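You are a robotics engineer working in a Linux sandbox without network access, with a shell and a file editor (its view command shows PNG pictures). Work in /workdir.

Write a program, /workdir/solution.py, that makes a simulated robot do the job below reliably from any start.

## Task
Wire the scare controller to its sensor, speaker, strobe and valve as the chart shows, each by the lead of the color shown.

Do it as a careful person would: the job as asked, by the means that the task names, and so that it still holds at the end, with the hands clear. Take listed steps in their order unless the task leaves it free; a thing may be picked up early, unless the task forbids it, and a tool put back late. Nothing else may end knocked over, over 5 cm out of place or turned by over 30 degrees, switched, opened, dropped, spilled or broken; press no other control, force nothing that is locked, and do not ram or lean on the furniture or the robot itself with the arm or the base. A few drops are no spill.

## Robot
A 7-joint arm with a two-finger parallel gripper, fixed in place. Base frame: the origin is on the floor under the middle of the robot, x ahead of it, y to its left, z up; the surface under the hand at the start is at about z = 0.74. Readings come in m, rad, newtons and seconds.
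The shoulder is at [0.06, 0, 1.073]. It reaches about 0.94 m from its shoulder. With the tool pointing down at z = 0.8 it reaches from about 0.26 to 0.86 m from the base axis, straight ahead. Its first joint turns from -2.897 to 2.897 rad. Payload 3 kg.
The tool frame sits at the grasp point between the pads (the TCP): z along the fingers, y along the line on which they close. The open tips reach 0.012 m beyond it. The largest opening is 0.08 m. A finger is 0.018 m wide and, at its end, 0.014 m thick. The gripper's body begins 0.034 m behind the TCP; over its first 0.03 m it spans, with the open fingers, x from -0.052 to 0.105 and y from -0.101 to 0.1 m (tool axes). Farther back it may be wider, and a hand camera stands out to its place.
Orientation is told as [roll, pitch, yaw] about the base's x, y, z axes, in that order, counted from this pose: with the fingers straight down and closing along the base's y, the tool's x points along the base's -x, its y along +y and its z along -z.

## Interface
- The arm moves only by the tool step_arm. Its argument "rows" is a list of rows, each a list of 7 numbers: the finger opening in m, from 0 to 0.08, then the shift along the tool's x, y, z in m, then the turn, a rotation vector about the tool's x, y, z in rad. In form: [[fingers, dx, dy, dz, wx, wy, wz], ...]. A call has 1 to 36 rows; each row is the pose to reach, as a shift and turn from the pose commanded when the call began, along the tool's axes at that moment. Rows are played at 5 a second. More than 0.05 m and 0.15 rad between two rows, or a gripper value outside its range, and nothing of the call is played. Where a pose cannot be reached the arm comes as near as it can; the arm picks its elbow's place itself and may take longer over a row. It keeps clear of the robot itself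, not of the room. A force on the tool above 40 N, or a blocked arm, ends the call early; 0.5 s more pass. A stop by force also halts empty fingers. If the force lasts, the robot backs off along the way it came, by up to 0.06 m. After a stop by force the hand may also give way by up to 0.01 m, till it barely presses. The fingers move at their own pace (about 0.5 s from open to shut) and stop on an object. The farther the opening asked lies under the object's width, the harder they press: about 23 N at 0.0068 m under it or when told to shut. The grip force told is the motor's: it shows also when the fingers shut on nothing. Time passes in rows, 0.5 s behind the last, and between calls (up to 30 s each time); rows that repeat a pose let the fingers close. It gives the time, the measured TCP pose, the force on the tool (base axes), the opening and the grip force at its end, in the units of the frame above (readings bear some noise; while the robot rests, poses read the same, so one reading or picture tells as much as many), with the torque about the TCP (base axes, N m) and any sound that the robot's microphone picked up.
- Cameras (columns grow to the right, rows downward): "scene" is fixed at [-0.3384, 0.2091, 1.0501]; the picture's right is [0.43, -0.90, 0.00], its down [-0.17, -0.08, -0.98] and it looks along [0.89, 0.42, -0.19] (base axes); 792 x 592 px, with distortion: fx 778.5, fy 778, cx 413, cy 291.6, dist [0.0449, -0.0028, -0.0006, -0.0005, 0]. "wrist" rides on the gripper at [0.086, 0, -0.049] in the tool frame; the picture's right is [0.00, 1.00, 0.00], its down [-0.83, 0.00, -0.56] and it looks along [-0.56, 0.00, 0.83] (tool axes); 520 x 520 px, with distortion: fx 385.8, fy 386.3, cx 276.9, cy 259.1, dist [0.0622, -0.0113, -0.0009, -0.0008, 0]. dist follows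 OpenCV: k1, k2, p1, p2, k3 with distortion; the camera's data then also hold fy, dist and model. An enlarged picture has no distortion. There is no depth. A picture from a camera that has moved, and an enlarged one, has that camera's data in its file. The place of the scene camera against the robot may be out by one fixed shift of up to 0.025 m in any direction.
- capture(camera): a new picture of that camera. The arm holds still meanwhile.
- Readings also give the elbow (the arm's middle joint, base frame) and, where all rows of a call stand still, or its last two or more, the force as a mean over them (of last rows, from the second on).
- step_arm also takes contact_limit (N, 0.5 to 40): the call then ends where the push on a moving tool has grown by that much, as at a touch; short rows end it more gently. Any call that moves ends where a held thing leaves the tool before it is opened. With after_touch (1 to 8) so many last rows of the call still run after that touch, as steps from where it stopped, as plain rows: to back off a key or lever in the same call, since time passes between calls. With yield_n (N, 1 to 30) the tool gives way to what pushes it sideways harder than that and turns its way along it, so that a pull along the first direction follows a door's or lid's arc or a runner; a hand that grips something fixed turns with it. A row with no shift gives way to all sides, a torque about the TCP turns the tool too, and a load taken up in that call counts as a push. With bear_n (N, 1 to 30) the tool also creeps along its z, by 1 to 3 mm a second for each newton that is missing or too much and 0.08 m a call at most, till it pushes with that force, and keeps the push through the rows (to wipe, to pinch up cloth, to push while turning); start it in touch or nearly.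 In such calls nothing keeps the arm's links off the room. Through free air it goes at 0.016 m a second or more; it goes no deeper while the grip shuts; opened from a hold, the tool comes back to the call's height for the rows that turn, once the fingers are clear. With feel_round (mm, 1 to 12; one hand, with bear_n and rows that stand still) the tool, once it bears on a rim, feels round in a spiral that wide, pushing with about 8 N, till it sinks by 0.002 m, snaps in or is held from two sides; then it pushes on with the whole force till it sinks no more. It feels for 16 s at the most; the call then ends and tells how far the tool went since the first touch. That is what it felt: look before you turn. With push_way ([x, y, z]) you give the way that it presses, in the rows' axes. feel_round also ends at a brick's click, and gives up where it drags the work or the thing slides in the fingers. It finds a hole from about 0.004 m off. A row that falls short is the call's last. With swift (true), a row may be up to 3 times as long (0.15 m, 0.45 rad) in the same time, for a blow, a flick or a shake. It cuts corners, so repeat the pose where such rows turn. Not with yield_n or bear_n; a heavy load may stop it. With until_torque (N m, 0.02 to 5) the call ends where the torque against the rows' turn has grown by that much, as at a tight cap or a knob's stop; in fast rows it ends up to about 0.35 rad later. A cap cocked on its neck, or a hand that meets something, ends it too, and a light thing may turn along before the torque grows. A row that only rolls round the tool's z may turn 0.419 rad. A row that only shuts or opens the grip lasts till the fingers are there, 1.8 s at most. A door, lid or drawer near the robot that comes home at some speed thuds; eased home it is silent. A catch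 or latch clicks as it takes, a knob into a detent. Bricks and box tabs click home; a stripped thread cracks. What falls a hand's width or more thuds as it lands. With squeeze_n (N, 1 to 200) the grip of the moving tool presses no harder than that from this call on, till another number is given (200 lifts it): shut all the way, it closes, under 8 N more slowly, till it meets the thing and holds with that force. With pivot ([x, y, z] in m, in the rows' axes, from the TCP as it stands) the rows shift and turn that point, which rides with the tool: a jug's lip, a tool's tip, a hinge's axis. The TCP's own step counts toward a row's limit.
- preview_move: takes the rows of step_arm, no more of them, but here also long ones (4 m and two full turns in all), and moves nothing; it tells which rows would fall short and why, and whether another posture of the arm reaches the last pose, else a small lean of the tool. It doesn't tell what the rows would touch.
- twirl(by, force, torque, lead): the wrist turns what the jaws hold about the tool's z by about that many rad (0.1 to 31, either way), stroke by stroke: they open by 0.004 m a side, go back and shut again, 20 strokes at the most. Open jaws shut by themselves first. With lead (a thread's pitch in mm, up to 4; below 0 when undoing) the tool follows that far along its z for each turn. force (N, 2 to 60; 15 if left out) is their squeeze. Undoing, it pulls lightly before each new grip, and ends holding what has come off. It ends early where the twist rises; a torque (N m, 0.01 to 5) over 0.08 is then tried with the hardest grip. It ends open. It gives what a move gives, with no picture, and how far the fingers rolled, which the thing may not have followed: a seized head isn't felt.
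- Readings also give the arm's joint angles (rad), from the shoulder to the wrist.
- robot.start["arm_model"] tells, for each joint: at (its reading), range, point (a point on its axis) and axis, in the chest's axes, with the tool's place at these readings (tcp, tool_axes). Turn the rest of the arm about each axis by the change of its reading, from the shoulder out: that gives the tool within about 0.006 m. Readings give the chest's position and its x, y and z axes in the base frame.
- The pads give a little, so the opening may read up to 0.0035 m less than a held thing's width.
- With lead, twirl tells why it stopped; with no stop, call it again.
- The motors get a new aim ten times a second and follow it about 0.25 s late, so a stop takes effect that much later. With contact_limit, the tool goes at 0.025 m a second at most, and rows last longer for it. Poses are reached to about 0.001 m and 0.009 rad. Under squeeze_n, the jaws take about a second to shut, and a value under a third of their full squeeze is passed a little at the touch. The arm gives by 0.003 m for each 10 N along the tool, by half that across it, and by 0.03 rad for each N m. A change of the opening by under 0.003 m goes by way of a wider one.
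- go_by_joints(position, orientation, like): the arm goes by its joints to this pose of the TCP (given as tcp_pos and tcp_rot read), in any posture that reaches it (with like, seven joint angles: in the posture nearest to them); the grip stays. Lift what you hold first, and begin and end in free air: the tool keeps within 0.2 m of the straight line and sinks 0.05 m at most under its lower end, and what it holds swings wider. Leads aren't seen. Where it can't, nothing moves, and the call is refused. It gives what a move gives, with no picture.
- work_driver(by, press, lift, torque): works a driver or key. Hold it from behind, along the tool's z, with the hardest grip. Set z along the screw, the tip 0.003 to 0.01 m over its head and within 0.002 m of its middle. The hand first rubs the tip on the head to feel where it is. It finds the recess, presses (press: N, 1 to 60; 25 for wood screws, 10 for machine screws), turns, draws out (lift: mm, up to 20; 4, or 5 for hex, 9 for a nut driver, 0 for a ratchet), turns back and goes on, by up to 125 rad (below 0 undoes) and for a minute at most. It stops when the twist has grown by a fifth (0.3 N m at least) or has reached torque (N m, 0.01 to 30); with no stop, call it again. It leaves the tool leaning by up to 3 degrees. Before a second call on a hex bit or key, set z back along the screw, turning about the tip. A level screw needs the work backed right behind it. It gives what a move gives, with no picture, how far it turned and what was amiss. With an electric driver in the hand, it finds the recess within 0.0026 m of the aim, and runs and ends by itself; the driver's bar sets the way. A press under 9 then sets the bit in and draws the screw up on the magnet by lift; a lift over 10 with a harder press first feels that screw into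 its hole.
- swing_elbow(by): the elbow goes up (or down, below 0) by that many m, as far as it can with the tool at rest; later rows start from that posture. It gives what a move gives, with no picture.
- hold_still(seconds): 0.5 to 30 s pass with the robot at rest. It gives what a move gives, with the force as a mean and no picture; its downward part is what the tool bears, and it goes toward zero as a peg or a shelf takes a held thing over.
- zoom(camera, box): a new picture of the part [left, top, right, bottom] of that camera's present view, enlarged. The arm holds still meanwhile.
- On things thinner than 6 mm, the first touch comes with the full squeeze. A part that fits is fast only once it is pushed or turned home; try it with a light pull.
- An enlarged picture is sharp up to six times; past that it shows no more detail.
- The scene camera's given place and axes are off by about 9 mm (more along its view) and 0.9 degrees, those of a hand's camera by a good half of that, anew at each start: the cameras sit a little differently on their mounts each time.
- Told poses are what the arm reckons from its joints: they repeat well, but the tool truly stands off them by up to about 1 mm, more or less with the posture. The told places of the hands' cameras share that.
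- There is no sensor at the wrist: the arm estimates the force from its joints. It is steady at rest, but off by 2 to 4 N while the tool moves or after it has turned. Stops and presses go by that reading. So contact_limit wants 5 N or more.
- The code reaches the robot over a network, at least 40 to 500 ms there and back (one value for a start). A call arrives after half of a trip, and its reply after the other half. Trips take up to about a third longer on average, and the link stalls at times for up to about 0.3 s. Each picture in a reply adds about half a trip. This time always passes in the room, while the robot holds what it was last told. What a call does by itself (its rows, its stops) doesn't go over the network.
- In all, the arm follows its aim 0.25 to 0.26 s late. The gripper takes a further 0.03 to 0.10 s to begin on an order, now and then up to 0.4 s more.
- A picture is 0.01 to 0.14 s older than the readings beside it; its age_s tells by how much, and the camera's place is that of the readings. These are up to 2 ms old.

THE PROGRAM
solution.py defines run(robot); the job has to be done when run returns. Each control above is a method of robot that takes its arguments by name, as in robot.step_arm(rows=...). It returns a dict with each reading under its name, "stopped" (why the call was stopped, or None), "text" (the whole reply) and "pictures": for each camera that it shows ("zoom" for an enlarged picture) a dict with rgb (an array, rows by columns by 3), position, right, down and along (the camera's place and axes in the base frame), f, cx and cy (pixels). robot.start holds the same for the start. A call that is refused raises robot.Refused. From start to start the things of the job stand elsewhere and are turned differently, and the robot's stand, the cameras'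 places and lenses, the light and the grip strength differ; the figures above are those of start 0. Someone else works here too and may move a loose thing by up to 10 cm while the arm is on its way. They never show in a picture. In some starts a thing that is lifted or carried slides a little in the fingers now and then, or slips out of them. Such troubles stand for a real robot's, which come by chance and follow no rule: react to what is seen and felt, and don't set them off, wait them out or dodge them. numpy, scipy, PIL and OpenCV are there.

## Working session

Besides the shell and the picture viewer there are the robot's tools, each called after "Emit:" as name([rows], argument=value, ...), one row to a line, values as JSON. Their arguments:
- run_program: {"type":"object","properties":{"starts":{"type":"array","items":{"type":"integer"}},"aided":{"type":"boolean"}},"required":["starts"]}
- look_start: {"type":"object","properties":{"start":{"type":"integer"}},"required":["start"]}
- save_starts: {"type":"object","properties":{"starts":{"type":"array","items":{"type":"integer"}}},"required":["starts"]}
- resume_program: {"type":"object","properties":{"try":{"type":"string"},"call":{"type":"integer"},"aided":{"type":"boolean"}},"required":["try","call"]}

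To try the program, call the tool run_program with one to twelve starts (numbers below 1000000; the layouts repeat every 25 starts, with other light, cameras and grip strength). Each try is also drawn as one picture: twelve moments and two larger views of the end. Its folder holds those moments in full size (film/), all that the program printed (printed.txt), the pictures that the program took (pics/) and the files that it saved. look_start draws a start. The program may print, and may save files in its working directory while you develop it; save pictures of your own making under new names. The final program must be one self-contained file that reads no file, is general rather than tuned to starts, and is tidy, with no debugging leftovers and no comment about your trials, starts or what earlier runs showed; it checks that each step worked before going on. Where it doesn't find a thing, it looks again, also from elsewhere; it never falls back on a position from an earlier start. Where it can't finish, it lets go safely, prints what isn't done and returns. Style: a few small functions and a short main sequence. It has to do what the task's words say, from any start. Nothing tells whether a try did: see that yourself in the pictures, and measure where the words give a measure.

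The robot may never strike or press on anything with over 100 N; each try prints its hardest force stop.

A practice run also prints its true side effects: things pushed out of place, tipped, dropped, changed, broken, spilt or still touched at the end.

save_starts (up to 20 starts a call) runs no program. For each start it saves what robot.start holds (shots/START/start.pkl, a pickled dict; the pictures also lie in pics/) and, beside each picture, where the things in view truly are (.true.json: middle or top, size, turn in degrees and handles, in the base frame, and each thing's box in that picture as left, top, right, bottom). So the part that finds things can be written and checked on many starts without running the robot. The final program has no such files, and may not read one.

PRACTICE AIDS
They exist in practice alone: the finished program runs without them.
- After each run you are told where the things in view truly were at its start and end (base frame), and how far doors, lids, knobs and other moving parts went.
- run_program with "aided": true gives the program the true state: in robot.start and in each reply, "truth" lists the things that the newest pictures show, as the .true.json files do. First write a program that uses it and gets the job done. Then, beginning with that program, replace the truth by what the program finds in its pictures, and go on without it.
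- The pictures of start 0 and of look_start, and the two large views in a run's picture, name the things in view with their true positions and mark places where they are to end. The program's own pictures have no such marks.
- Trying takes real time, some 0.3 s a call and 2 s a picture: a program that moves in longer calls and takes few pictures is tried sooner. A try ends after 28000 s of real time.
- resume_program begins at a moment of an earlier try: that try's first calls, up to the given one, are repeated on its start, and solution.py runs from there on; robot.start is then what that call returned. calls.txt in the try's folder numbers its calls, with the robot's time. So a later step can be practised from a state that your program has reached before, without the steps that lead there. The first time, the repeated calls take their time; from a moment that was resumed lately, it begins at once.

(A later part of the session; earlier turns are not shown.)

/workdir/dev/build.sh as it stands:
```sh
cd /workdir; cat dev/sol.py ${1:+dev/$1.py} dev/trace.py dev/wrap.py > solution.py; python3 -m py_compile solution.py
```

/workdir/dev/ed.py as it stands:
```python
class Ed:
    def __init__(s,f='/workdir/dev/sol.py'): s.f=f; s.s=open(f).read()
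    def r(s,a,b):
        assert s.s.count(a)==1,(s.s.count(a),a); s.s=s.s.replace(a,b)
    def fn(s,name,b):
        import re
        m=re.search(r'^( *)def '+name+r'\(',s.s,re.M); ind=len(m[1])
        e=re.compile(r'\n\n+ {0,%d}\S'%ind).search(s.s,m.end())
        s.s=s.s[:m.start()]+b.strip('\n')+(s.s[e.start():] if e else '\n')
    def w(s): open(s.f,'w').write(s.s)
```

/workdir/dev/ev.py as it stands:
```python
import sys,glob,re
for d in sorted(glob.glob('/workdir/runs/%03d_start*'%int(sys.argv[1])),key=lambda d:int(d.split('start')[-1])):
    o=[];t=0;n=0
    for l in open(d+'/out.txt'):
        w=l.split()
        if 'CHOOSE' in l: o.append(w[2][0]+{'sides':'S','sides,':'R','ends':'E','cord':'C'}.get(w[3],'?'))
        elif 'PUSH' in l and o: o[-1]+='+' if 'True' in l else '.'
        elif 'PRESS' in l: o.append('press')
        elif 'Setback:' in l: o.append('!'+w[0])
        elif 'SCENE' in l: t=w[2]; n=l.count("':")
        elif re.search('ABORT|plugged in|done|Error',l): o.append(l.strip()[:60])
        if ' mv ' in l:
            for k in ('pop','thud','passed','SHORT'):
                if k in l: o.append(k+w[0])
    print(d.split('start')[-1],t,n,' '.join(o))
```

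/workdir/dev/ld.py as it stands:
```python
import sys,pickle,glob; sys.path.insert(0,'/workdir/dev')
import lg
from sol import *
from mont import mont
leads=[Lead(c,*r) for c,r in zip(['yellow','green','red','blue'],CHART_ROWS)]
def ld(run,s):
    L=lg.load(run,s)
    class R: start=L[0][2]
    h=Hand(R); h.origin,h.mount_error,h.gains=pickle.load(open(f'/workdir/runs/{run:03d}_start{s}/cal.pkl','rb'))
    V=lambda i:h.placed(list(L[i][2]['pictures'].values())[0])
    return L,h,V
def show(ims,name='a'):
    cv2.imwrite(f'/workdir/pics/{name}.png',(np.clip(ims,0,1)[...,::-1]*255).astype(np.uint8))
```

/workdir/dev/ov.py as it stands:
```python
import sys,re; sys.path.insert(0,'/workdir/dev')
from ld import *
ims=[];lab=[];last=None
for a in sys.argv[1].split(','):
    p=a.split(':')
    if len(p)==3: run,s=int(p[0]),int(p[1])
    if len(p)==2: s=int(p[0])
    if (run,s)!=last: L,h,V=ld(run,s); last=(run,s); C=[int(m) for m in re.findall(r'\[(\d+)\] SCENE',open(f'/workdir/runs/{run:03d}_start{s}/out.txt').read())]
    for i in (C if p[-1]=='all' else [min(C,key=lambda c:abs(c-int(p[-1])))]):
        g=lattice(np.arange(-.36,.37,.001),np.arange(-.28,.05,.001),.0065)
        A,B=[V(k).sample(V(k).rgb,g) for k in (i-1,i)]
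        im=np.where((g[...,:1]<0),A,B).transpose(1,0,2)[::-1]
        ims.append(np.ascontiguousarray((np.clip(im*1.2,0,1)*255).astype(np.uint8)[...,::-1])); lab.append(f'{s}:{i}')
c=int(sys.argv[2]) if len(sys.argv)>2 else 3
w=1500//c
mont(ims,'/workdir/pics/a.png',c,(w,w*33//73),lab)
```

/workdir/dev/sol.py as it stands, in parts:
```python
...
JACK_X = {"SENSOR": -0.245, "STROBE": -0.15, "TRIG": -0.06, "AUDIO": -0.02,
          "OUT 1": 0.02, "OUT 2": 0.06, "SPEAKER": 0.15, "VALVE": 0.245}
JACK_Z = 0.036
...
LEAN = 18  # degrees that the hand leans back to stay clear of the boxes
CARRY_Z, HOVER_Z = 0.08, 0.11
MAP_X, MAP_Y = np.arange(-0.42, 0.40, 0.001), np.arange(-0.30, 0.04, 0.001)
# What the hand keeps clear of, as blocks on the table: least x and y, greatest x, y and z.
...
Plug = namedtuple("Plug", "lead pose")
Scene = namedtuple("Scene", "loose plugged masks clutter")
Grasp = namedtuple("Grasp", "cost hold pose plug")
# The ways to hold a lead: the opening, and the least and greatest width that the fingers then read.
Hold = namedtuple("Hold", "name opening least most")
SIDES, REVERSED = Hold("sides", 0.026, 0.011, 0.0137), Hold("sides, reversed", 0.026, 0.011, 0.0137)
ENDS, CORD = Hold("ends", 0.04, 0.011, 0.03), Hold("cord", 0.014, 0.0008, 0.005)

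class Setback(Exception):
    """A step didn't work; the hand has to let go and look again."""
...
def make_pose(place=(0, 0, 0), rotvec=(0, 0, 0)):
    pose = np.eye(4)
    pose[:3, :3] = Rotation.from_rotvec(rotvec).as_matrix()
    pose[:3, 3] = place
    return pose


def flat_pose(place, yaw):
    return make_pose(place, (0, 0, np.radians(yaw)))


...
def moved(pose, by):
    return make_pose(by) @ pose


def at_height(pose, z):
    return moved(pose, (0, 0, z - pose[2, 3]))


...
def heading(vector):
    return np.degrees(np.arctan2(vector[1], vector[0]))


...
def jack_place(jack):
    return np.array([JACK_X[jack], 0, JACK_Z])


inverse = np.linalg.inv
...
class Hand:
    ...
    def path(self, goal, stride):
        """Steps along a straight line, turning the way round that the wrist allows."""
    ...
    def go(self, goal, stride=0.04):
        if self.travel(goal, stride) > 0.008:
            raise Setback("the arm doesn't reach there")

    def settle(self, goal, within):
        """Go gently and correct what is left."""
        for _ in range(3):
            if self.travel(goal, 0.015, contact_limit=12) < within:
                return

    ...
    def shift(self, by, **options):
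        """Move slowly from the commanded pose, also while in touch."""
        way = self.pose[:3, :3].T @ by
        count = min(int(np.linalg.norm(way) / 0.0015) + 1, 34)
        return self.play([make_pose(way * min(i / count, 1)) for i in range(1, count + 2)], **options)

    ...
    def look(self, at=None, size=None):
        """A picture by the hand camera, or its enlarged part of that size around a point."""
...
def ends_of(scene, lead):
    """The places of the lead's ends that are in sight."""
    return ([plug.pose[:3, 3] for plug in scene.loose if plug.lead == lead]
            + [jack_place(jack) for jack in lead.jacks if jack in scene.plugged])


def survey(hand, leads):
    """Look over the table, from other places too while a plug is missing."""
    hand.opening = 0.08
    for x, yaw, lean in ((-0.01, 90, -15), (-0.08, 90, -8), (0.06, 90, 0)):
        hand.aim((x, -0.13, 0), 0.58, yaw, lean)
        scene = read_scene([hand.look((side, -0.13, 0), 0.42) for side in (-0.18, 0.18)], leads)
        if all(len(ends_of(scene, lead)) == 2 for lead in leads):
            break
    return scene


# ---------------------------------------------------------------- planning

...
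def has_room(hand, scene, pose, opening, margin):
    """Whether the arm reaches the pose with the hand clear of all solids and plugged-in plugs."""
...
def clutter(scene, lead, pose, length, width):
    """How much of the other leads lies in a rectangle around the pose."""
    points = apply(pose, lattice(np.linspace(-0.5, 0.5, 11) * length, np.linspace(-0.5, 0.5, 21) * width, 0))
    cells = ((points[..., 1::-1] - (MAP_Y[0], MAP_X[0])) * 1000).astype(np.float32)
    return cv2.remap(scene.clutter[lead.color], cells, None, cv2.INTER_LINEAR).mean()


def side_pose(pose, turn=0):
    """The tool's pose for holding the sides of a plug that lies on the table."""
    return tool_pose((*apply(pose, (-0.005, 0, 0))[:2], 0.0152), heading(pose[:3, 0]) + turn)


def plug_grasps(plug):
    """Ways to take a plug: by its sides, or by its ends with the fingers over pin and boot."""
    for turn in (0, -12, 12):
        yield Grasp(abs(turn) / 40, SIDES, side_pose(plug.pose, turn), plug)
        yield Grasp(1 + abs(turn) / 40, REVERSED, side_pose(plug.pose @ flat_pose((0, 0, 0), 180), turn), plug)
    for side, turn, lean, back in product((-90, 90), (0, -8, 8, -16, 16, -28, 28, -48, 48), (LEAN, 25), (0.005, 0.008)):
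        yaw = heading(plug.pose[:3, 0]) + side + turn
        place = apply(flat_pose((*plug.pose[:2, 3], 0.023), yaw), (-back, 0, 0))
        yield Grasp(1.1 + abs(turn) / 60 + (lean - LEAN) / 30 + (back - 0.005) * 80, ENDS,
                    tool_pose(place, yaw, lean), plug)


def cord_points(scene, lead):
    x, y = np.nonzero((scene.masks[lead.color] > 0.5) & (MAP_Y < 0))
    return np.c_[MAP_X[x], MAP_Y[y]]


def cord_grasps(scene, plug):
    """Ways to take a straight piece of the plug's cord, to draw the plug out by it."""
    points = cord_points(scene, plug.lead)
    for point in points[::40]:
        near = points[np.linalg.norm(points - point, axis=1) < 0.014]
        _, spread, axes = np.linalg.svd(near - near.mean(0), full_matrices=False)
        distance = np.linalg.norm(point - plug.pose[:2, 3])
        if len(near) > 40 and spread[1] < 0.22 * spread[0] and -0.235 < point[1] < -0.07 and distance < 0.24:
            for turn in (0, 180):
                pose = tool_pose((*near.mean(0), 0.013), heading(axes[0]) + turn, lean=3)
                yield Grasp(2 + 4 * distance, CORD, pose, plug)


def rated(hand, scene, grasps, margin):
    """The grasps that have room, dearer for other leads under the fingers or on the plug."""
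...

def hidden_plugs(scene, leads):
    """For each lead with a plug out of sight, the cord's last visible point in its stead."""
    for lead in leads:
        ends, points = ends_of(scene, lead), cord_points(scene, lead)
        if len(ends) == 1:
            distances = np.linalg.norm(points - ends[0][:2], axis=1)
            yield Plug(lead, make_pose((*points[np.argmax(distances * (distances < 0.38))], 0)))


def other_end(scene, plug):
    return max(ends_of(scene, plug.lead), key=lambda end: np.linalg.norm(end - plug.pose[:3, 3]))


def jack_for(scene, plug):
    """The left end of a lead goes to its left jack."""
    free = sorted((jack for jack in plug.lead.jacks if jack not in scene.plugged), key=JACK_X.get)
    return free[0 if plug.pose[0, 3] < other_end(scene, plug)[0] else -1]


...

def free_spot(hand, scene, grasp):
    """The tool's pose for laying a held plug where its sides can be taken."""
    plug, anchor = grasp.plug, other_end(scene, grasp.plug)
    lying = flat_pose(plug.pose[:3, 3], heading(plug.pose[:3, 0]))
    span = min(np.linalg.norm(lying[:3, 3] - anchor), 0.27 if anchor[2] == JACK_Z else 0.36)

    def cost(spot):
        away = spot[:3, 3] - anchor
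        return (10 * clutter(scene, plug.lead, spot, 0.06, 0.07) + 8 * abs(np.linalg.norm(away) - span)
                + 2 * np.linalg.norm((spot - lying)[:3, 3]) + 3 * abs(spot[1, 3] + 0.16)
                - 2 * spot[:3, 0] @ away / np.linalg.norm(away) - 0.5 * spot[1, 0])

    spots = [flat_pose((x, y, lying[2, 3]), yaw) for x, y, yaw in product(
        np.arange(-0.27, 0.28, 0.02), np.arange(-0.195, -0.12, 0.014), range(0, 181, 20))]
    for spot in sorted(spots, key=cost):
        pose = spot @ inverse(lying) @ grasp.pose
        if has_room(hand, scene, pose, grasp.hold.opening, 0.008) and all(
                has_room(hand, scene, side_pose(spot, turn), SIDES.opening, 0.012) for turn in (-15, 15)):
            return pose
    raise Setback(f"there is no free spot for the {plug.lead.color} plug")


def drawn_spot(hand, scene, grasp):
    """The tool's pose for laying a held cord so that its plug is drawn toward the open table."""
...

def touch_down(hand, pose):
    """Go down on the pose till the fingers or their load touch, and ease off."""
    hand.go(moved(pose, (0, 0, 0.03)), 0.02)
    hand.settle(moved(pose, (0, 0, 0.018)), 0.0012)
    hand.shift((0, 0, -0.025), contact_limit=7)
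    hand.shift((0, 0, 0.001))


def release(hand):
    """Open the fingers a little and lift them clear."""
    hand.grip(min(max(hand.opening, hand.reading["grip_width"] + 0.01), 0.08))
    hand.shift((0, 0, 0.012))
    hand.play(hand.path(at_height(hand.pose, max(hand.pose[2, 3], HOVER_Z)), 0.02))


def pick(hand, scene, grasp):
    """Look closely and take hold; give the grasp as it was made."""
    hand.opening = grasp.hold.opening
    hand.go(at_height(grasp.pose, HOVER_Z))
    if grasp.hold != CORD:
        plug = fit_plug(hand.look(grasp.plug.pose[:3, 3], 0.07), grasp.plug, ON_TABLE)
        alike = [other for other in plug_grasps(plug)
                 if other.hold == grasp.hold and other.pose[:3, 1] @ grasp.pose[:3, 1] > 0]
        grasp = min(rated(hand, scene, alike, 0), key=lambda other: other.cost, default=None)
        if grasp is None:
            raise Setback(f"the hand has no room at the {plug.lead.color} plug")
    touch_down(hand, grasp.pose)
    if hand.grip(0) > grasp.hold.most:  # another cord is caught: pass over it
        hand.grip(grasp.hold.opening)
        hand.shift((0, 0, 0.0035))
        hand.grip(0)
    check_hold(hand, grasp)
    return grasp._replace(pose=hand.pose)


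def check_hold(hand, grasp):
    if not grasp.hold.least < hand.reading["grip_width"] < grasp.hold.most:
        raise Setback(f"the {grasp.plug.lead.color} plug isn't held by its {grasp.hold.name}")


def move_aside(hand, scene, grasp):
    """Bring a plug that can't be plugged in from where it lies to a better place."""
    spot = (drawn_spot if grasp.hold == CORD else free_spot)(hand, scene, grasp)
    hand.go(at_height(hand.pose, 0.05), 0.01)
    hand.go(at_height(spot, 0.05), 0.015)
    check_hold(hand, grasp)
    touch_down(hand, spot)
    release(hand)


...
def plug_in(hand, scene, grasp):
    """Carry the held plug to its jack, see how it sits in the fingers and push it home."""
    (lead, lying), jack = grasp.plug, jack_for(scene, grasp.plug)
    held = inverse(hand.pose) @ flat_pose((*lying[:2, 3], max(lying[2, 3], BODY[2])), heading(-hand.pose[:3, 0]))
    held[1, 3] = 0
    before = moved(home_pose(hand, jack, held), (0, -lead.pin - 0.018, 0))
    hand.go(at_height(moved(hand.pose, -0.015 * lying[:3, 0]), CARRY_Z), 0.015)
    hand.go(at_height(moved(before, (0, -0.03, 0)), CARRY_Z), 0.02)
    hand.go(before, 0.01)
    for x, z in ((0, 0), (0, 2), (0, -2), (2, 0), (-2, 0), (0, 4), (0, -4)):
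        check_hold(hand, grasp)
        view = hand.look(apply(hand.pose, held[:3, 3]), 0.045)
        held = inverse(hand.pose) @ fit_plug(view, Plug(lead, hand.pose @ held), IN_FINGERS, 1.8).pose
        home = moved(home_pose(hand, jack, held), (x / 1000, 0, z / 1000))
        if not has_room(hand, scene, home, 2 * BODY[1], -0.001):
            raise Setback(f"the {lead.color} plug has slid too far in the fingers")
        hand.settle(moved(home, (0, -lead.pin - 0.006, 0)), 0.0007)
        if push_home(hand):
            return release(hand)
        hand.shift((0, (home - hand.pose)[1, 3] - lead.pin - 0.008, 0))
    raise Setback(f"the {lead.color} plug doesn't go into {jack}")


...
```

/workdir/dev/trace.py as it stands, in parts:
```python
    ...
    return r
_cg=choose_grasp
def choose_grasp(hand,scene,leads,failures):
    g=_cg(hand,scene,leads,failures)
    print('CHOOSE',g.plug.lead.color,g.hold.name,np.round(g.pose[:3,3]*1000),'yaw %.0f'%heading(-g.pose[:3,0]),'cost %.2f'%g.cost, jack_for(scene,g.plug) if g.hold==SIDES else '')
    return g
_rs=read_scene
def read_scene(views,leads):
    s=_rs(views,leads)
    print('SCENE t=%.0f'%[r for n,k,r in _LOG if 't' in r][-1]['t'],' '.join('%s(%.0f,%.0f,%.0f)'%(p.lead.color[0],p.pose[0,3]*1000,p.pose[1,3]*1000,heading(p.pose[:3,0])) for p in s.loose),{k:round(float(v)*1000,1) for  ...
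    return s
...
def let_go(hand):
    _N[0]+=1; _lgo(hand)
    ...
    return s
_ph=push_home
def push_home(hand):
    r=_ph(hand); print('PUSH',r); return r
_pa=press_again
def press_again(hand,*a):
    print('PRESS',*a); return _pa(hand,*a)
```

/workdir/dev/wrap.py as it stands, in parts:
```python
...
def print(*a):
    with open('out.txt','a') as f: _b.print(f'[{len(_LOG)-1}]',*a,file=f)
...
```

View /workdir/pics/a.png

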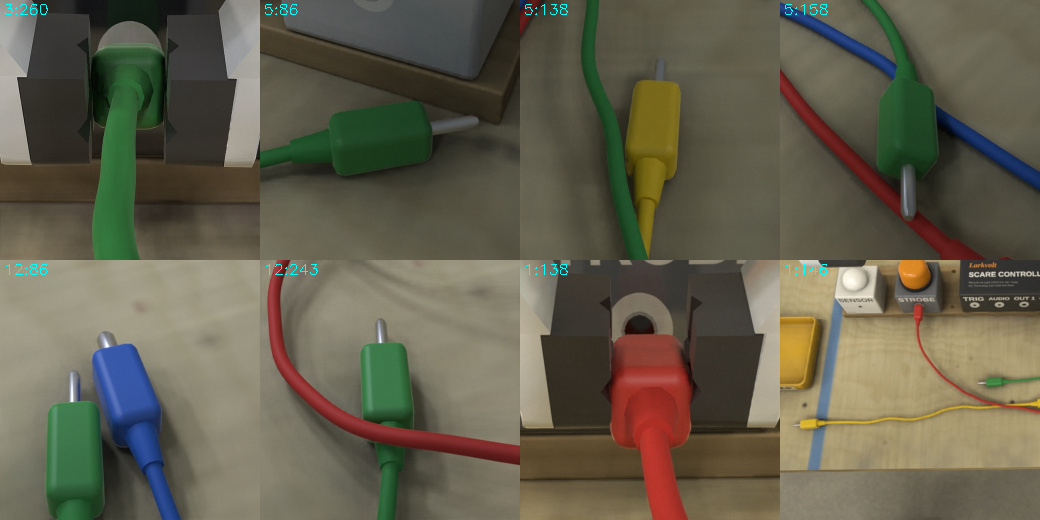

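```bash
cd /workdir && python3 - <<'E'
import sys; sys.path.insert(0,'dev')
from ed import Ed
e=Ed()
e.r('CARRY_Z, HOVER_Z = 0.08, 0.11\n','GRASP_Z, CARRY_Z, HOVER_Z = 0.0158, 0.08, 0.11\nLOOP_Y = -0.155  # a lead that is plugged in hangs out nearly so far\n')
e.r('[:2], 0.0152), heading','[:2], GRASP_Z), heading')
e.r('(*plug.pose[:2, 3], 0.023)','(*plug.pose[:2, 3], 0.0225 if abs(turn) < 40 else GRASP_Z)')
e.r('(*near.mean(0), 0.013)','(*near.mean(0), 0.0135)')
e.r('''Grasp = namedtuple''','''Step = namedtuple("Step", "aim grasp")
Grasp = namedtuple''')
e.fn('urgency','''
def pieces(scene, lead):
    """Into how many pieces the leads that lie on top of this one cut it on the map."""
    stats = cv2.connectedComponentsWithStats((scene.masks[lead.color] > 0.5).astype(np.uint8))[2]
    return (stats[1:, cv2.CC_STAT_AREA] > 50).sum()


def agenda(scene, leads, history):
    """Pairs of a lead and whether to lay it aside, the most pressing first.

    A lead that got under a plugged-in one would pull that out again. So all leads but one are
    first laid aside, beyond the loops that are to come, and the topmost is always taken next.
    """
    count = {lead: len(scene.plugged.keys() & lead.jacks) for lead in leads}
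    ys = {lead: cord_points(scene, lead)[:, 1] for lead in leads if not count[lead] and ends_of(scene, lead)}
    near = sorted((lead for lead in ys if (ys[lead] > LOOP_Y).sum() > 100),
                  key=lambda lead: (pieces(scene, lead), ys[lead].mean()))
    far = sorted(ys.keys() - near, key=lambda lead: (pieces(scene, lead), -ys[lead].mean()))
    pairs = ([(lead, False) for lead in leads if count[lead] == 1]
             + [(lead, True) for lead in near[:-1] if history[lead, "aside"] < 4]
             + [(lead, False) for lead in near + far])
    return sorted(pairs, key=lambda pair: sum(history[pair[0], hold] for hold in HOLDS) // 4)


def steps_for(hand, scene, lead, aside):
    """The possible next steps with a lead: to lay an end aside, make room for it or plug it in."""
    for plug in (plug for plug in scene.loose if plug.lead == lead):
        x, y, _ = plug.pose[:3, 3]
        grasps = list(rated(hand, scene, [*plug_grasps(plug), *cord_grasps(scene, plug)], 0.002))
        cramped = all(grasp.hold != SIDES for grasp in grasps)
        if aside or cramped:
            bonus = 4 * (cramped or y > LOOP_Y - 0.01) - 3 * abs(x)
        else:
            bonus = 3 * np.linalg.norm(jack_place(jack_for(scene, plug)) - other_end(scene, plug))
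        for grasp in grasps:
            aim = "aside" if aside else "in" if grasp.hold == SIDES else "room"
            yield Step(aim, grasp._replace(cost=grasp.cost - bonus))
    ends, points = ends_of(scene, lead), cord_points(scene, lead)
    if len(ends) == 1:  # the other plug is hidden, somewhere past the last that shows of the cord
        distances = np.linalg.norm(points - ends[0][:2], axis=1)
        hidden = Plug(lead, make_pose((*points[np.argmax(distances * (distances < 0.38))], 0)))
        for grasp in rated(hand, scene, cord_grasps(scene, hidden), 0.002):
            yield Step("room", grasp._replace(cost=grasp.cost - 4))
''')
e.fn('choose_grasp','''
def choose_step(hand, scene, leads, history):
    """The cheapest step with the most pressing lead; holds that have failed count as dearer."""
    for lead, aside in agenda(scene, leads, history):
        steps = list(steps_for(hand, scene, lead, aside))
        if steps:
            return min(steps, key=lambda step: step.grasp.cost + history[lead, step.grasp.hold] ** 2 / 2)
    raise Setback("no loose plug can be taken")
''')
i=e.s.index('def hidden_plugs'); j=e.s.index('def other_end'); e.s=e.s[:i]+e.s[j:]
e.r('''SIDES, REVERSED = Hold("sides", 0.026, 0.011, 0.0137), Hold("sides, reversed", 0.026, 0.011, 0.0137)
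ENDS, CORD = Hold("ends", 0.04, 0.011, 0.03), Hold("cord", 0.014, 0.0008, 0.005)''','''HOLDS = SIDES, REVERSED, ENDS, CORD = (
    Hold("sides", 0.024, 0.011, 0.0137), Hold("sides, reversed", 0.024, 0.011, 0.0137),
    Hold("ends", 0.04, 0.011, 0.03), Hold("cord", 0.014, 0.0008, 0.005))''')
e.fn('free_spot','''
def free_spot(hand, scene, grasp, aside):
    """The tool's pose for laying a held plug where its sides can be taken, with its cord straight."""
    plug, anchor = grasp.plug, other_end(scene, grasp.plug)
    lying = flat_pose(plug.pose[:3, 3], heading(plug.pose[:3, 0]))
    side, span = np.sign(lying[0, 3] - anchor[0]), np.linalg.norm(lying[:3, 3] - anchor)

    def cost(spot):
        away = spot[:3, 3] - anchor
        length = np.linalg.norm(away)
        if anchor[2] == JACK_Z:
            strain = abs(length - min(span, 0.27))
        else:
            strain = max(0.38 - length, 0) + max(0.14 - side * spot[0, 3], 0)
        return (10 * (strain + clutter(scene, plug.lead, spot, 0.06, 0.07))
                + 3 * clutter(scene, plug.lead, spot, 0.04, 0.016)
                + 2 * np.linalg.norm((spot - lying)[:3, 3]) - 2 * spot[:3, 0] @ away / length)

    spots = [flat_pose((x, y, lying[2, 3]), yaw) for x, y, yaw in product(
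        np.arange(-0.27, 0.28, 0.02), np.arange(-0.215, LOOP_Y - 0.015 if aside else -0.12, 0.01),
        range(0, 181, 20))]
    for spot in sorted(spots, key=cost):
        pose = spot @ inverse(lying) @ grasp.pose
        if has_room(hand, scene, pose, grasp.hold.opening, 0.008) and all(
                has_room(hand, scene, side_pose(spot, turn), SIDES.opening, 0.015) for turn in (-15, 15)):
            return pose
    raise Setback(f"there is no free spot for the {plug.lead.color} plug")
''')
e.fn('touch_down','''
def lower(hand, pose):
    """Go down on the pose, and ease off where the fingers or their load touch something."""
    hand.go(moved(pose, (0, 0, 0.026)), 0.02)
    hand.settle(moved(pose, (0, 0, 0.016)), 0.0012)
    if not hand.shift((pose - hand.pose)[:3, 3], contact_limit=6):
        hand.shift((0, 0, 0.001))
    elif (hand.pose - pose)[2, 3] > 0.001:
        hand.shift((0, 0, (hand.pose - pose)[2, 3] + 0.0005))
''')
e.r('touch_down(hand, grasp.pose)','lower(hand, grasp.pose)')
e.fn('move_aside','''
def lay_down(hand, scene, grasp, aside):
    """Bring the held end of a lead to a better place on the table."""
    spot = drawn_spot(hand, scene, grasp) if grasp.hold == CORD else free_spot(hand, scene, grasp, aside)
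    hand.go(at_height(hand.pose, 0.06), 0.012)
    hand.go(at_height(spot, 0.06), 0.015)
    check_hold(hand, grasp)
    lower(hand, spot)
    release(hand)
''')
e.fn('push_home','''
def push_home(hand, home):
    """Push till the jack resists, and once more if the pin is in; tell whether the plug snapped in."""
    hand.heard = hand.heard.replace("snap", "")
    hand.shift((0, 0.035, 0), contact_limit=15)
    if "snap" not in hand.heard and (home - hand.pose)[1, 3] < 0.006:
        hand.shift((0, 0.02, 0), contact_limit=24)
    return "snap" in hand.heard
''')
e.r('if push_home(hand):','if push_home(hand, home):')
e.r('''    push_home(hand)
''','''    push_home(hand, pose)
''')
e.fn('wire','''
def take_step(hand, scene, step, history):
    aim, (_, hold, _, (lead, _)) = step
    history[lead, aim] += 1
    history[lead, hold] += 1  # counts as failed till it is done
    grasp = pick(hand, scene, step.grasp)
    if aim == "in":
        plug_in(hand, scene, grasp)
    else:
        lay_down(hand, scene, grasp, aim == "aside")
    history[lead, hold] = history[lead, SIDES] = 0


def wire(hand, leads):
    """Look and do one step, over and over; give the jacks that are left without their plug."""
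    history, known, doubtful = Counter(), set(), set()
    for _ in range(50):
        try:
            scene = survey(hand, leads)
            if hand.heard.count("pop") > len(known - scene.plugged.keys()):
                doubtful |= known
            doubtful |= {jack for jack, gap in scene.plugged.items() if gap > 0.001 and not history[jack]}
            known, hand.heard = set(scene.plugged), ""
            for jack in doubtful & known:
                history[jack] += 1
                press_again(hand, jack, max(scene.plugged[jack], 0))
            if doubtful:
                doubtful = set()
            elif known == JACK_X.keys():
                return []
            else:
                take_step(hand, scene, choose_step(hand, scene, leads, history), history)
        except Setback as setback:
            print("Setback:", setback)
            let_go(hand)
    return sorted(JACK_X.keys() - survey(hand, leads).plugged)
''')
e.fn('survey','''
def survey(hand, leads):
    """Look over the table, from other places too while a plug is missing."""
    hand.opening, scenes = 0.08, {}
    for x, lean in ((-0.01, -15), (-0.08, -8), (0.06, 0)):
        hand.aim((x, -0.13, 0), 0.58, lean=lean)
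        scene = read_scene([hand.look((side, -0.13, 0), 0.42) for side in (-0.18, 0.18)], leads)
        scenes.setdefault(len(scene.loose) + len(scene.plugged), scene)
        if len(JACK_X) in scenes:
            break
    return scenes[max(scenes)]
''')
e.w()
t=Ed('dev/trace.py')
t.r('_cg=choose_grasp','_cg=choose_step')
t.r('def choose_grasp(hand,scene,leads,failures):\n    g=_cg(hand,scene,leads,failures)','def choose_step(hand,scene,leads,failures):\n    st=_cg(hand,scene,leads,failures); g=st.grasp')
t.r("jack_for(scene,g.plug) if g.hold==SIDES else '')\n    return g","jack_for(scene,g.plug) if st.aim=='in' else st.aim,[int(pieces(scene,l)) for l in leads])\n    return st")
t.r('def push_home(hand):\n    r=_ph(hand)','def push_home(hand,home):\n    r=_ph(hand,home)')
t.r("print('PUSH',r)","print('PUSH',r,np.round((hand.pose-home)[:3,3]*1000,1))")
t.r(">750)",">850)"); t.r(">900:",">1000:")
t.w()
v=Ed('dev/ev.py'); v.r(".get(w[3],'?'))",".get(w[3],'?')+('a' if 'aside' in l else ''))"); v.w()
E
sh dev/build.sh; python3 - <<'E'
import sys,time; sys.path.insert(0,'/workdir/dev')
from ld import *
L,h,V=ld(12,5); h.reading=L[23][2]
sc=read_scene([V(24),V(25)],leads)
t=time.time(); st=choose_step(h,sc,leads,Counter()); print(st.aim,st.grasp.hold,st.grasp.plug.lead.color,[(l.color,a) for l,a in agenda(sc,leads,Counter())],time.time()-t)
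print(free_spot(h,sc,st.grasp,True)[:3,3],time.time()-t)
E
```

```text
aside Hold(name='sides', opening=0.024, least=0.011, most=0.0137) red [('red', True), ('blue', True), ('red', False), ('blue', False), ('green', False), ('yellow', False)] 0.1215825080871582
[ 0.165  -0.215   0.0158] 0.28132033348083496
```

Emit:
run_program(starts=[0,2,3,4,5,7,8,9,11,13])

```text
start 0: the program ran to its end; ended at 566 s after 309 calls; force stops 0; side effects: none; picture: runs/013_start0/film.png
truly, at the start (base frame, m): yellow lead middle [0.399, 0.471, 0.743]; yellow plug middle [0.216, 0.473, 0.746], turned -24.0 degrees; yellow plug middle [0.582, 0.469, 0.746], turned 6.0 degrees; green lead middle [0.406, 0.6, 0.743]; green plug middle [0.224, 0.625, 0.746], turned 1.0 degrees; green plug middle [0.587, 0.575, 0.746], turned 10.0 degrees; red lead middle [0.483, 0.442, 0.743]; red plug middle [0.302, 0.448, 0.746], turned -5.0 degrees; red plug middle [0.663, 0.436, 0.746], turned -21.0 degrees; blue lead middle [0.426, 0.541, 0.743]; blue plug middle [0.246, 0.545, 0.746], turned 16.0 degrees; blue plug middle [0.607, 0.537, 0.746], turned 2.0 degrees
truly, at the end (base frame, m): yellow lead middle [0.259, 0.541, 0.759]; yellow plug middle [0.17, 0.629, 0.776], turned -155.0 degrees; yellow plug middle [0.355, 0.629, 0.776], turned -50.0 degrees; green lead middle [0.483, 0.54, 0.757]; green plug middle [0.395, 0.629, 0.776], turned 47.0 degrees; green plug middle [0.565, 0.629, 0.776], turned -56.0 degrees; red lead middle [0.348, 0.538, 0.759]; red plug middle [0.265, 0.627, 0.775], turned 95.0 degrees; red plug middle [0.435, 0.627, 0.776], turned 9.0 degrees; blue lead middle [0.568, 0.54, 0.76]; blue plug middle [0.475, 0.627, 0.776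], turned 98.0 degrees; blue plug middle [0.659, 0.627, 0.776], turned -179.0 degrees

start 2: the program ran to its end; ended at 666 s after 314 calls; force stops 0; side effects: none; picture: runs/013_start2/film.png
truly, at the start (base frame, m): yellow lead middle [0.273, 0.468, 0.743]; yellow plug middle [0.091, 0.45, 0.746], turned -31.0 degrees; yellow plug middle [0.455, 0.463, 0.746], turned 34.0 degrees; green lead middle [0.367, 0.537, 0.744]; green plug middle [0.19, 0.577, 0.746], turned -69.0 degrees; green plug middle [0.53, 0.459, 0.747], turned -34.0 degrees; red lead middle [0.45, 0.507, 0.743]; red plug middle [0.271, 0.492, 0.746], turned 33.0 degrees; red plug middle [0.63, 0.513, 0.746], turned -1.0 degrees; blue lead middle [0.28, 0.606, 0.743]; blue plug middle [0.1, 0.586, 0.746], turned 23.0 degrees; blue plug middle [0.459, 0.626, 0.746], turned 10.0 degrees; scrap tray middle [-0.005, 0.57, 0.752], turned 0.0 degrees
truly, at the end (base frame, m): yellow lead middle [0.209, 0.541, 0.761]; yellow plug middle [0.12, 0.629, 0.776], turned 149.0 degrees; yellow plug middle [0.305, 0.629, 0.776], turned -22.0 degrees; green lead middle [0.433, 0.539, 0.76]; green plug middle [0.345, 0.629, 0.776], turned 97.0 degrees; green plug middle [0.515, 0.629, 0.776], turned -6.0 degrees; red lead middle [0.296, 0.539, 0.757]; red plug middle [0.215, 0.627, 0.776], turned 133.0 degrees; red plug middle [0.385, 0.627, 0.776], turned -21.0 degrees; blue lead middle [0.52, 0.541, 0.757]; blue plug middle [0.425, 0.627, 0.776], turned 61.0 degrees; blue plug middle [0.61, 0.627, 0.776], turned -59.0 degrees

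start 3: the program ran to its end; ended at 646 s after 348 calls; force stops 0; side effects: none; picture: runs/013_start3/film.png
truly, at the start (base frame, m): yellow lead middle [0.414, 0.456, 0.743]; yellow plug middle [0.232, 0.432, 0.746], turned -15.0 degrees; yellow plug middle [0.595, 0.48, 0.746], turned 15.0 degrees; green lead middle [0.439, 0.568, 0.743]; green plug middle [0.257, 0.565, 0.747], turned 6.0 degrees; green plug middle [0.621, 0.565, 0.746], turned 13.0 degrees; red lead middle [0.38, 0.392, 0.743]; red plug middle [0.201, 0.374, 0.746], turned 3.0 degrees; red plug middle [0.56, 0.41, 0.746], turned -14.0 degrees; blue lead middle [0.312, 0.571, 0.744]; blue plug middle [0.132, 0.568, 0.746], turned 98.0 degrees; blue plug middle [0.492, 0.58, 0.747], turned 7.0 degrees
truly, at the end (base frame, m): yellow lead middle [0.211, 0.491, 0.758]; yellow plug middle [0.12, 0.579, 0.776], turned 163.0 degrees; yellow plug middle [0.305, 0.579, 0.776], turned -79.0 degrees; green lead middle [0.446, 0.529, 0.768]; green plug middle [0.345, 0.579, 0.776], turned 77.0 degrees; green plug middle [0.515, 0.579, 0.776], turned -63.0 degrees; red lead middle [0.323, 0.414, 0.753]; red plug middle [0.268, 0.305, 0.656], turned 58.0 degrees; red plug middle [0.384, 0.577, 0.776], turned -6.0 degrees; blue lead middle [0.534, 0.498, 0.758]; blue plug middle [0.425, 0.577, 0.776], turned 94.0 degrees; blue plug middle [0.61, 0.577, 0.776], turned -51.0 degrees

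start 4: the program ran to its end; ended at 693 s after 344 calls; force stops 0; side effects: none; picture: runs/013_start4/film.png
truly, at the start (base frame, m): yellow lead middle [0.286, 0.536, 0.743]; yellow plug middle [0.104, 0.543, 0.746], turned -161.0 degrees; yellow plug middle [0.469, 0.533, 0.746], turned 0.0 degrees; green lead middle [0.297, 0.665, 0.743]; green plug middle [0.115, 0.655, 0.746], turned 12.0 degrees; green plug middle [0.48, 0.676, 0.746], turned 21.0 degrees; red lead middle [0.408, 0.523, 0.744]; red plug middle [0.229, 0.549, 0.747], turned -9.0 degrees; red plug middle [0.588, 0.504, 0.746], turned -43.0 degrees; blue lead middle [0.212, 0.598, 0.743]; blue plug middle [0.032, 0.608, 0.746], turned 14.0 degrees; blue plug middle [0.393, 0.588, 0.746], turned 0.0 degrees; scrap tray middle [-0.105, 0.62, 0.752], turned 0.0 degrees
truly, at the end (base frame, m): yellow lead middle [0.11, 0.591, 0.757]; yellow plug middle [0.02, 0.679, 0.776], turned 109.0 degrees; yellow plug middle [0.205, 0.679, 0.775], turned -114.0 degrees; green lead middle [0.333, 0.59, 0.757]; green plug middle [0.245, 0.679, 0.776], turned 150.0 degrees; green plug middle [0.415, 0.679, 0.776], turned -101.0 degrees; red lead middle [0.197, 0.588, 0.759]; red plug middle [0.115, 0.677, 0.776], turned 92.0 degrees; red plug middle [0.285, 0.677, 0.776], turned -103.0 degrees; blue lead middle [0.42, 0.59, 0.76]; blue plug middle [0.325, 0.677, 0.776], turned -82.0 degrees; blue plug middle [0.51, 0.677, 0.776], turned -65.0 degrees

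start 5: the program ran to its end; ended at 566 s after 315 calls; force stops 0; side effects: none; picture: runs/013_start5/film.png
truly, at the start (base frame, m): yellow lead middle [0.264, 0.474, 0.743]; yellow plug middle [0.081, 0.48, 0.746], turned -25.0 degrees; yellow plug middle [0.447, 0.468, 0.746], turned 5.0 degrees; green lead middle [0.3, 0.623, 0.743]; green plug middle [0.117, 0.624, 0.746], turned 8.0 degrees; green plug middle [0.483, 0.622, 0.746], turned 18.0 degrees; red lead middle [0.197, 0.521, 0.743]; red plug middle [0.02, 0.56, 0.746], turned 55.0 degrees; red plug middle [0.374, 0.487, 0.746], turned -106.0 degrees; blue lead middle [0.31, 0.53, 0.743]; blue plug middle [0.13, 0.543, 0.746], turned 12.0 degrees; blue plug middle [0.49, 0.517, 0.746], turned 1.0 degrees; scrap tray middle [-0.155, 0.57, 0.752], turned 0.0 degrees
truly, at the end (base frame, m): yellow lead middle [0.06, 0.541, 0.758]; yellow plug middle [-0.03, 0.629, 0.776], turned 99.0 degrees; yellow plug middle [0.155, 0.629, 0.776], turned -39.0 degrees; green lead middle [0.283, 0.54, 0.757]; green plug middle [0.195, 0.629, 0.776], turned 70.0 degrees; green plug middle [0.365, 0.629, 0.776], turned -84.0 degrees; red lead middle [0.146, 0.538, 0.759]; red plug middle [0.065, 0.627, 0.775], turned 118.0 degrees; red plug middle [0.235, 0.627, 0.776], turned -37.0 degrees; blue lead middle [0.371, 0.54, 0.76]; blue plug middle [0.275, 0.627, 0.776], turned 94.0 degrees; blue plug middle [0.46, 0.627, 0.776], turned -14.0 degrees

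start 7: the program ran to its end; ended at 669 s after 334 calls; force stops 0; side effects: none; picture: runs/013_start7/film.png
truly, at the start (base frame, m): yellow lead middle [0.323, 0.545, 0.743]; yellow plug middle [0.141, 0.552, 0.746], turned -35.0 degrees; yellow plug middle [0.507, 0.541, 0.746], turned -15.0 degrees; green lead middle [0.316, 0.601, 0.744]; green plug middle [0.134, 0.593, 0.746], turned 7.0 degrees; green plug middle [0.494, 0.575, 0.746], turned 29.0 degrees; red lead middle [0.206, 0.489, 0.743]; red plug middle [0.025, 0.487, 0.746], turned -2.0 degrees; red plug middle [0.386, 0.492, 0.746], turned -19.0 degrees; blue lead middle [0.238, 0.606, 0.743]; blue plug middle [0.066, 0.635, 0.746], turned -21.0 degrees; blue plug middle [0.407, 0.554, 0.746], turned 37.0 degrees
truly, at the end (base frame, m): yellow lead middle [0.108, 0.591, 0.757]; yellow plug middle [0.02, 0.679, 0.776], turned 128.0 degrees; yellow plug middle [0.205, 0.679, 0.776], turned -116.0 degrees; green lead middle [0.333, 0.59, 0.758]; green plug middle [0.245, 0.679, 0.776], turned 114.0 degrees; green plug middle [0.415, 0.679, 0.776], turned -83.0 degrees; red lead middle [0.196, 0.588, 0.758]; red plug middle [0.115, 0.677, 0.775], turned 75.0 degrees; red plug middle [0.285, 0.676, 0.775], turned -106.0 degrees; blue lead middle [0.42, 0.591, 0.758]; blue plug middle [0.325, 0.677, 0.776], turned 114.0 degrees; blue plug middle [0.51, 0.677, 0.776], turned -84.0 degrees

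start 8: the program ran to its end; ended at 496 s after 268 calls; force stops 0; side effects: none; picture: runs/013_start8/film.png
truly, at the start (base frame, m): yellow lead middle [0.211, 0.413, 0.743]; yellow plug middle [0.029, 0.398, 0.746], turned -9.0 degrees; yellow plug middle [0.393, 0.425, 0.746], turned 6.0 degrees; green lead middle [0.282, 0.534, 0.743]; green plug middle [0.099, 0.547, 0.746], turned 5.0 degrees; green plug middle [0.464, 0.521, 0.746], turned 14.0 degrees; red lead middle [0.395, 0.388, 0.743]; red plug middle [0.215, 0.375, 0.746], turned -37.0 degrees; red plug middle [0.576, 0.38, 0.746], turned -73.0 degrees; blue lead middle [0.367, 0.455, 0.743]; blue plug middle [0.186, 0.446, 0.746], turned 20.0 degrees; blue plug middle [0.547, 0.464, 0.746], turned 6.0 degrees; scrap tray middle [-0.105, 0.52, 0.752], turned 0.0 degrees
truly, at the end (base frame, m): yellow lead middle [0.11, 0.491, 0.757]; yellow plug middle [0.02, 0.579, 0.776], turned 156.0 degrees; yellow plug middle [0.205, 0.579, 0.776], turned -44.0 degrees; green lead middle [0.333, 0.49, 0.757]; green plug middle [0.245, 0.579, 0.776], turned 125.0 degrees; green plug middle [0.415, 0.579, 0.776], turned -12.0 degrees; red lead middle [0.196, 0.488, 0.759]; red plug middle [0.115, 0.577, 0.775], turned 99.0 degrees; red plug middle [0.285, 0.577, 0.775], turned -99.0 degrees; blue lead middle [0.42, 0.49, 0.759]; blue plug middle [0.325, 0.577, 0.776], turned 89.0 degrees; blue plug middle [0.51, 0.577, 0.775], turned -60.0 degrees

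start 9: the program ran to its end; ended at 642 s after 326 calls; force stops 0; side effects: none; picture: runs/013_start9/film.png
truly, at the start (base frame, m): yellow lead middle [0.262, 0.535, 0.743]; yellow plug middle [0.083, 0.517, 0.746], turned 5.0 degrees; yellow plug middle [0.44, 0.555, 0.746], turned 17.0 degrees; green lead middle [0.181, 0.635, 0.743]; green plug middle [-0.002, 0.629, 0.746], turned 11.0 degrees; green plug middle [0.364, 0.642, 0.746], turned 20.0 degrees; red lead middle [0.149, 0.528, 0.744]; red plug middle [-0.032, 0.525, 0.746], turned 89.0 degrees; red plug middle [0.33, 0.533, 0.751], turned -87.0 degrees; blue lead middle [0.276, 0.554, 0.744]; blue plug middle [0.101, 0.593, 0.746], turned -113.0 degrees; blue plug middle [0.452, 0.514, 0.746], turned -13.0 degrees
truly, at the end (base frame, m): yellow lead middle [0.056, 0.597, 0.766]; yellow plug middle [-0.03, 0.679, 0.776], turned 180.0 degrees; yellow plug middle [0.154, 0.679, 0.776], turned -180.0 degrees; green lead middle [0.282, 0.588, 0.76]; green plug middle [0.195, 0.679, 0.776], turned 65.0 degrees; green plug middle [0.365, 0.679, 0.776], turned -139.0 degrees; red lead middle [0.145, 0.589, 0.758]; red plug middle [0.065, 0.677, 0.775], turned 120.0 degrees; red plug middle [0.235, 0.677, 0.776], turned -48.0 degrees; blue lead middle [0.368, 0.591, 0.758]; blue plug middle [0.275, 0.677, 0.776], turned 138.0 degrees; blue plug middle [0.46, 0.677, 0.776], turned -15.0 degrees

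start 11: the program ran to its end; ended at 640 s after 321 calls; force stops 0; side effects: none; picture: runs/013_start11/film.png
truly, at the start (base frame, m): yellow lead middle [0.418, 0.547, 0.743]; yellow plug middle [0.236, 0.524, 0.746], turned -16.0 degrees; yellow plug middle [0.599, 0.571, 0.746], turned 14.0 degrees; green lead middle [0.269, 0.628, 0.743]; green plug middle [0.09, 0.589, 0.746], turned 26.0 degrees; green plug middle [0.449, 0.661, 0.746], turned 56.0 degrees; red lead middle [0.379, 0.513, 0.743]; red plug middle [0.2, 0.489, 0.746], turned 5.0 degrees; red plug middle [0.558, 0.537, 0.746], turned -12.0 degrees; blue lead middle [0.241, 0.627, 0.744]; blue plug middle [0.071, 0.685, 0.746], turned -137.0 degrees; blue plug middle [0.413, 0.574, 0.746], turned 142.0 degrees; knurled bezel middle [-0.12, 0.545, 0.753], turned 90.0 degrees; scrap tray middle [-0.005, 0.62, 0.752], turned 0.0 degrees
truly, at the end (base frame, m): yellow lead middle [0.21, 0.592, 0.758]; yellow plug middle [0.12, 0.679, 0.776], turned 62.0 degrees; yellow plug middle [0.305, 0.679, 0.776], turned -12.0 degrees; green lead middle [0.434, 0.59, 0.756]; green plug middle [0.345, 0.679, 0.776], turned 60.0 degrees; green plug middle [0.515, 0.679, 0.776], turned -68.0 degrees; red lead middle [0.302, 0.593, 0.76]; red plug middle [0.215, 0.677, 0.775], turned 91.0 degrees; red plug middle [0.385, 0.677, 0.776], turned -93.0 degrees; blue lead middle [0.524, 0.59, 0.761]; blue plug middle [0.426, 0.676, 0.776], turned 50.0 degrees; blue plug middle [0.61, 0.676, 0.775], turned -173.0 degrees

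start 13: the program ran to its end; ended at 29 s after 27 calls; force stops 0; side effects: none; picture: runs/013_start13/film.png
truly, at the start (base frame, m): yellow lead middle [0.236, 0.513, 0.743]; yellow plug middle [0.055, 0.486, 0.746], turned -14.0 degrees; yellow plug middle [0.417, 0.54, 0.746], turned 16.0 degrees; green lead middle [0.36, 0.628, 0.743]; green plug middle [0.177, 0.638, 0.746], turned 13.0 degrees; green plug middle [0.543, 0.623, 0.746], turned 8.0 degrees; red lead middle [0.332, 0.463, 0.743]; red plug middle [0.151, 0.461, 0.746], turned -2.0 degrees; red plug middle [0.513, 0.465, 0.746], turned -19.0 degrees; blue lead middle [0.253, 0.654, 0.743]; blue plug middle [0.072, 0.663, 0.746], turned 21.0 degrees; blue plug middle [0.432, 0.633, 0.746], turned 36.0 degrees; scrap tray middle [-0.055, 0.62, 0.752], turned 0.0 degrees
truly, at the end (base frame, m): yellow lead middle [0.236, 0.513, 0.743]; yellow plug middle [0.055, 0.486, 0.746], turned -14.0 degrees; yellow plug middle [0.417, 0.54, 0.746], turned 16.0 degrees; green lead middle [0.36, 0.628, 0.743]; green plug middle [0.177, 0.638, 0.746], turned 13.0 degrees; green plug middle [0.543, 0.623, 0.746], turned 8.0 degrees; red lead middle [0.332, 0.463, 0.743]; red plug middle [0.151, 0.461, 0.746], turned -2.0 degrees; red plug middle [0.513, 0.465, 0.746], turned -19.0 degrees; blue lead middle [0.253, 0.654, 0.743]; blue plug middle [0.072, 0.663, 0.746], turned 21.0 degrees; blue plug middle [0.432, 0.633, 0.746], turned 36.0 degrees
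```

```bash
cd /workdir && cp dev/sol.py dev/sol_v2.py && python3 dev/ev.py 13; grep -H "Setback:" runs/013_start*/out.txt | cut -c15-130; python3 dev/ov.py 13:0:999,2:999,3:999,4:999,5:999,7:999,8:999,9:999,11:999,13:999 4
```

```text
0 t=566 8 bEa bSa ySa gE gE gS+ gS+ yS+ yS+ rS+ rS+ bS+ bS ![281] bS+ [309] All four leads are plugged in.
2 t=665 8 gEa rSa rSa bE bE bS+ bS+ rS+ rE rS+ gS. ![225] gS+ gS+ yS+ yS+ [314] All four leads are plugged in.
3 t=645 7 ySa ySa gEa gEa gEa bS+ bS+ gSa gS+ gS+ yS+ yR yS+ rS+ rR ![288] rE ![297] rR ![306] rE ![315] rC rS ![341] [348] ABORT
4 t=692 8 rSa ySa ySa bEa bSa gE gE gS+ gS+ bS+ bS+ yS+ yS+ rS+ rS+ [344] All four leads are plugged in.
5 t=566 8 rSa rSa bSa bSa gE gE gS+ gE gS+ yS+ yS+ bS+ bS+ rS+ rS+ [315] All four leads are plugged in.
7 t=668 8 ySa ySa gSa gSa bE bS+ bS+ gS+ gE gS+ yS+ yS ![243] yS+ rS ![282] rS+ rS+ [334] All four leads are plugged in.
8 t=495 8 bSa bSa gE gE gS+ gS+ yS+ yS+ bS+ bE bS+ rS+ rS+ [268] All four leads are plugged in.
9 t=642 8 gEa gEa rSa rSa bEa yS+ yS+ bS+ bE bS+ rS+ rS+ gS......+ gS+ [326] All four leads are plugged in.
11 t=640 8 rSa ySa bSa bEa gE gE gS...+ gS+ yS+ yS+ bS+ bS+ rR rS+ rS+ [321] All four leads are plugged in.
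13 0 0 [27] The wiring isn't done: the chart can't be read
0/out.txt:[281] Setback: the blue plug isn't where it was expected
2/out.txt:[225] Setback: the green plug isn't where it was expected
3/out.txt:[288] Setback: the red plug isn't where it was expected
3/out.txt:[297] Setback: the red plug isn't in sight
3/out.txt:[306] Setback: the red plug isn't where it was expected
3/out.txt:[315] Setback: the red plug isn't in sight
3/out.txt:[341] Setback: the red plug isn't where it was expected
7/out.txt:[243] Setback: the yellow plug has slid too far in the fingers
7/out.txt:[282] Setback: the red plug has slid too far in the fingersTraceback (most recent call last):
  File "/workdir/dev/ov.py", line 9, in <module>
    for i in (C if p[-1]=='all' else [min(C,key=lambda c:abs(c-int(p[-1])))]):
                                      ~~~^^^^^^^^^^^^^^^^^^^^^^^^^^^^^^^^^^
ValueError: min() iterable argument is empty
```

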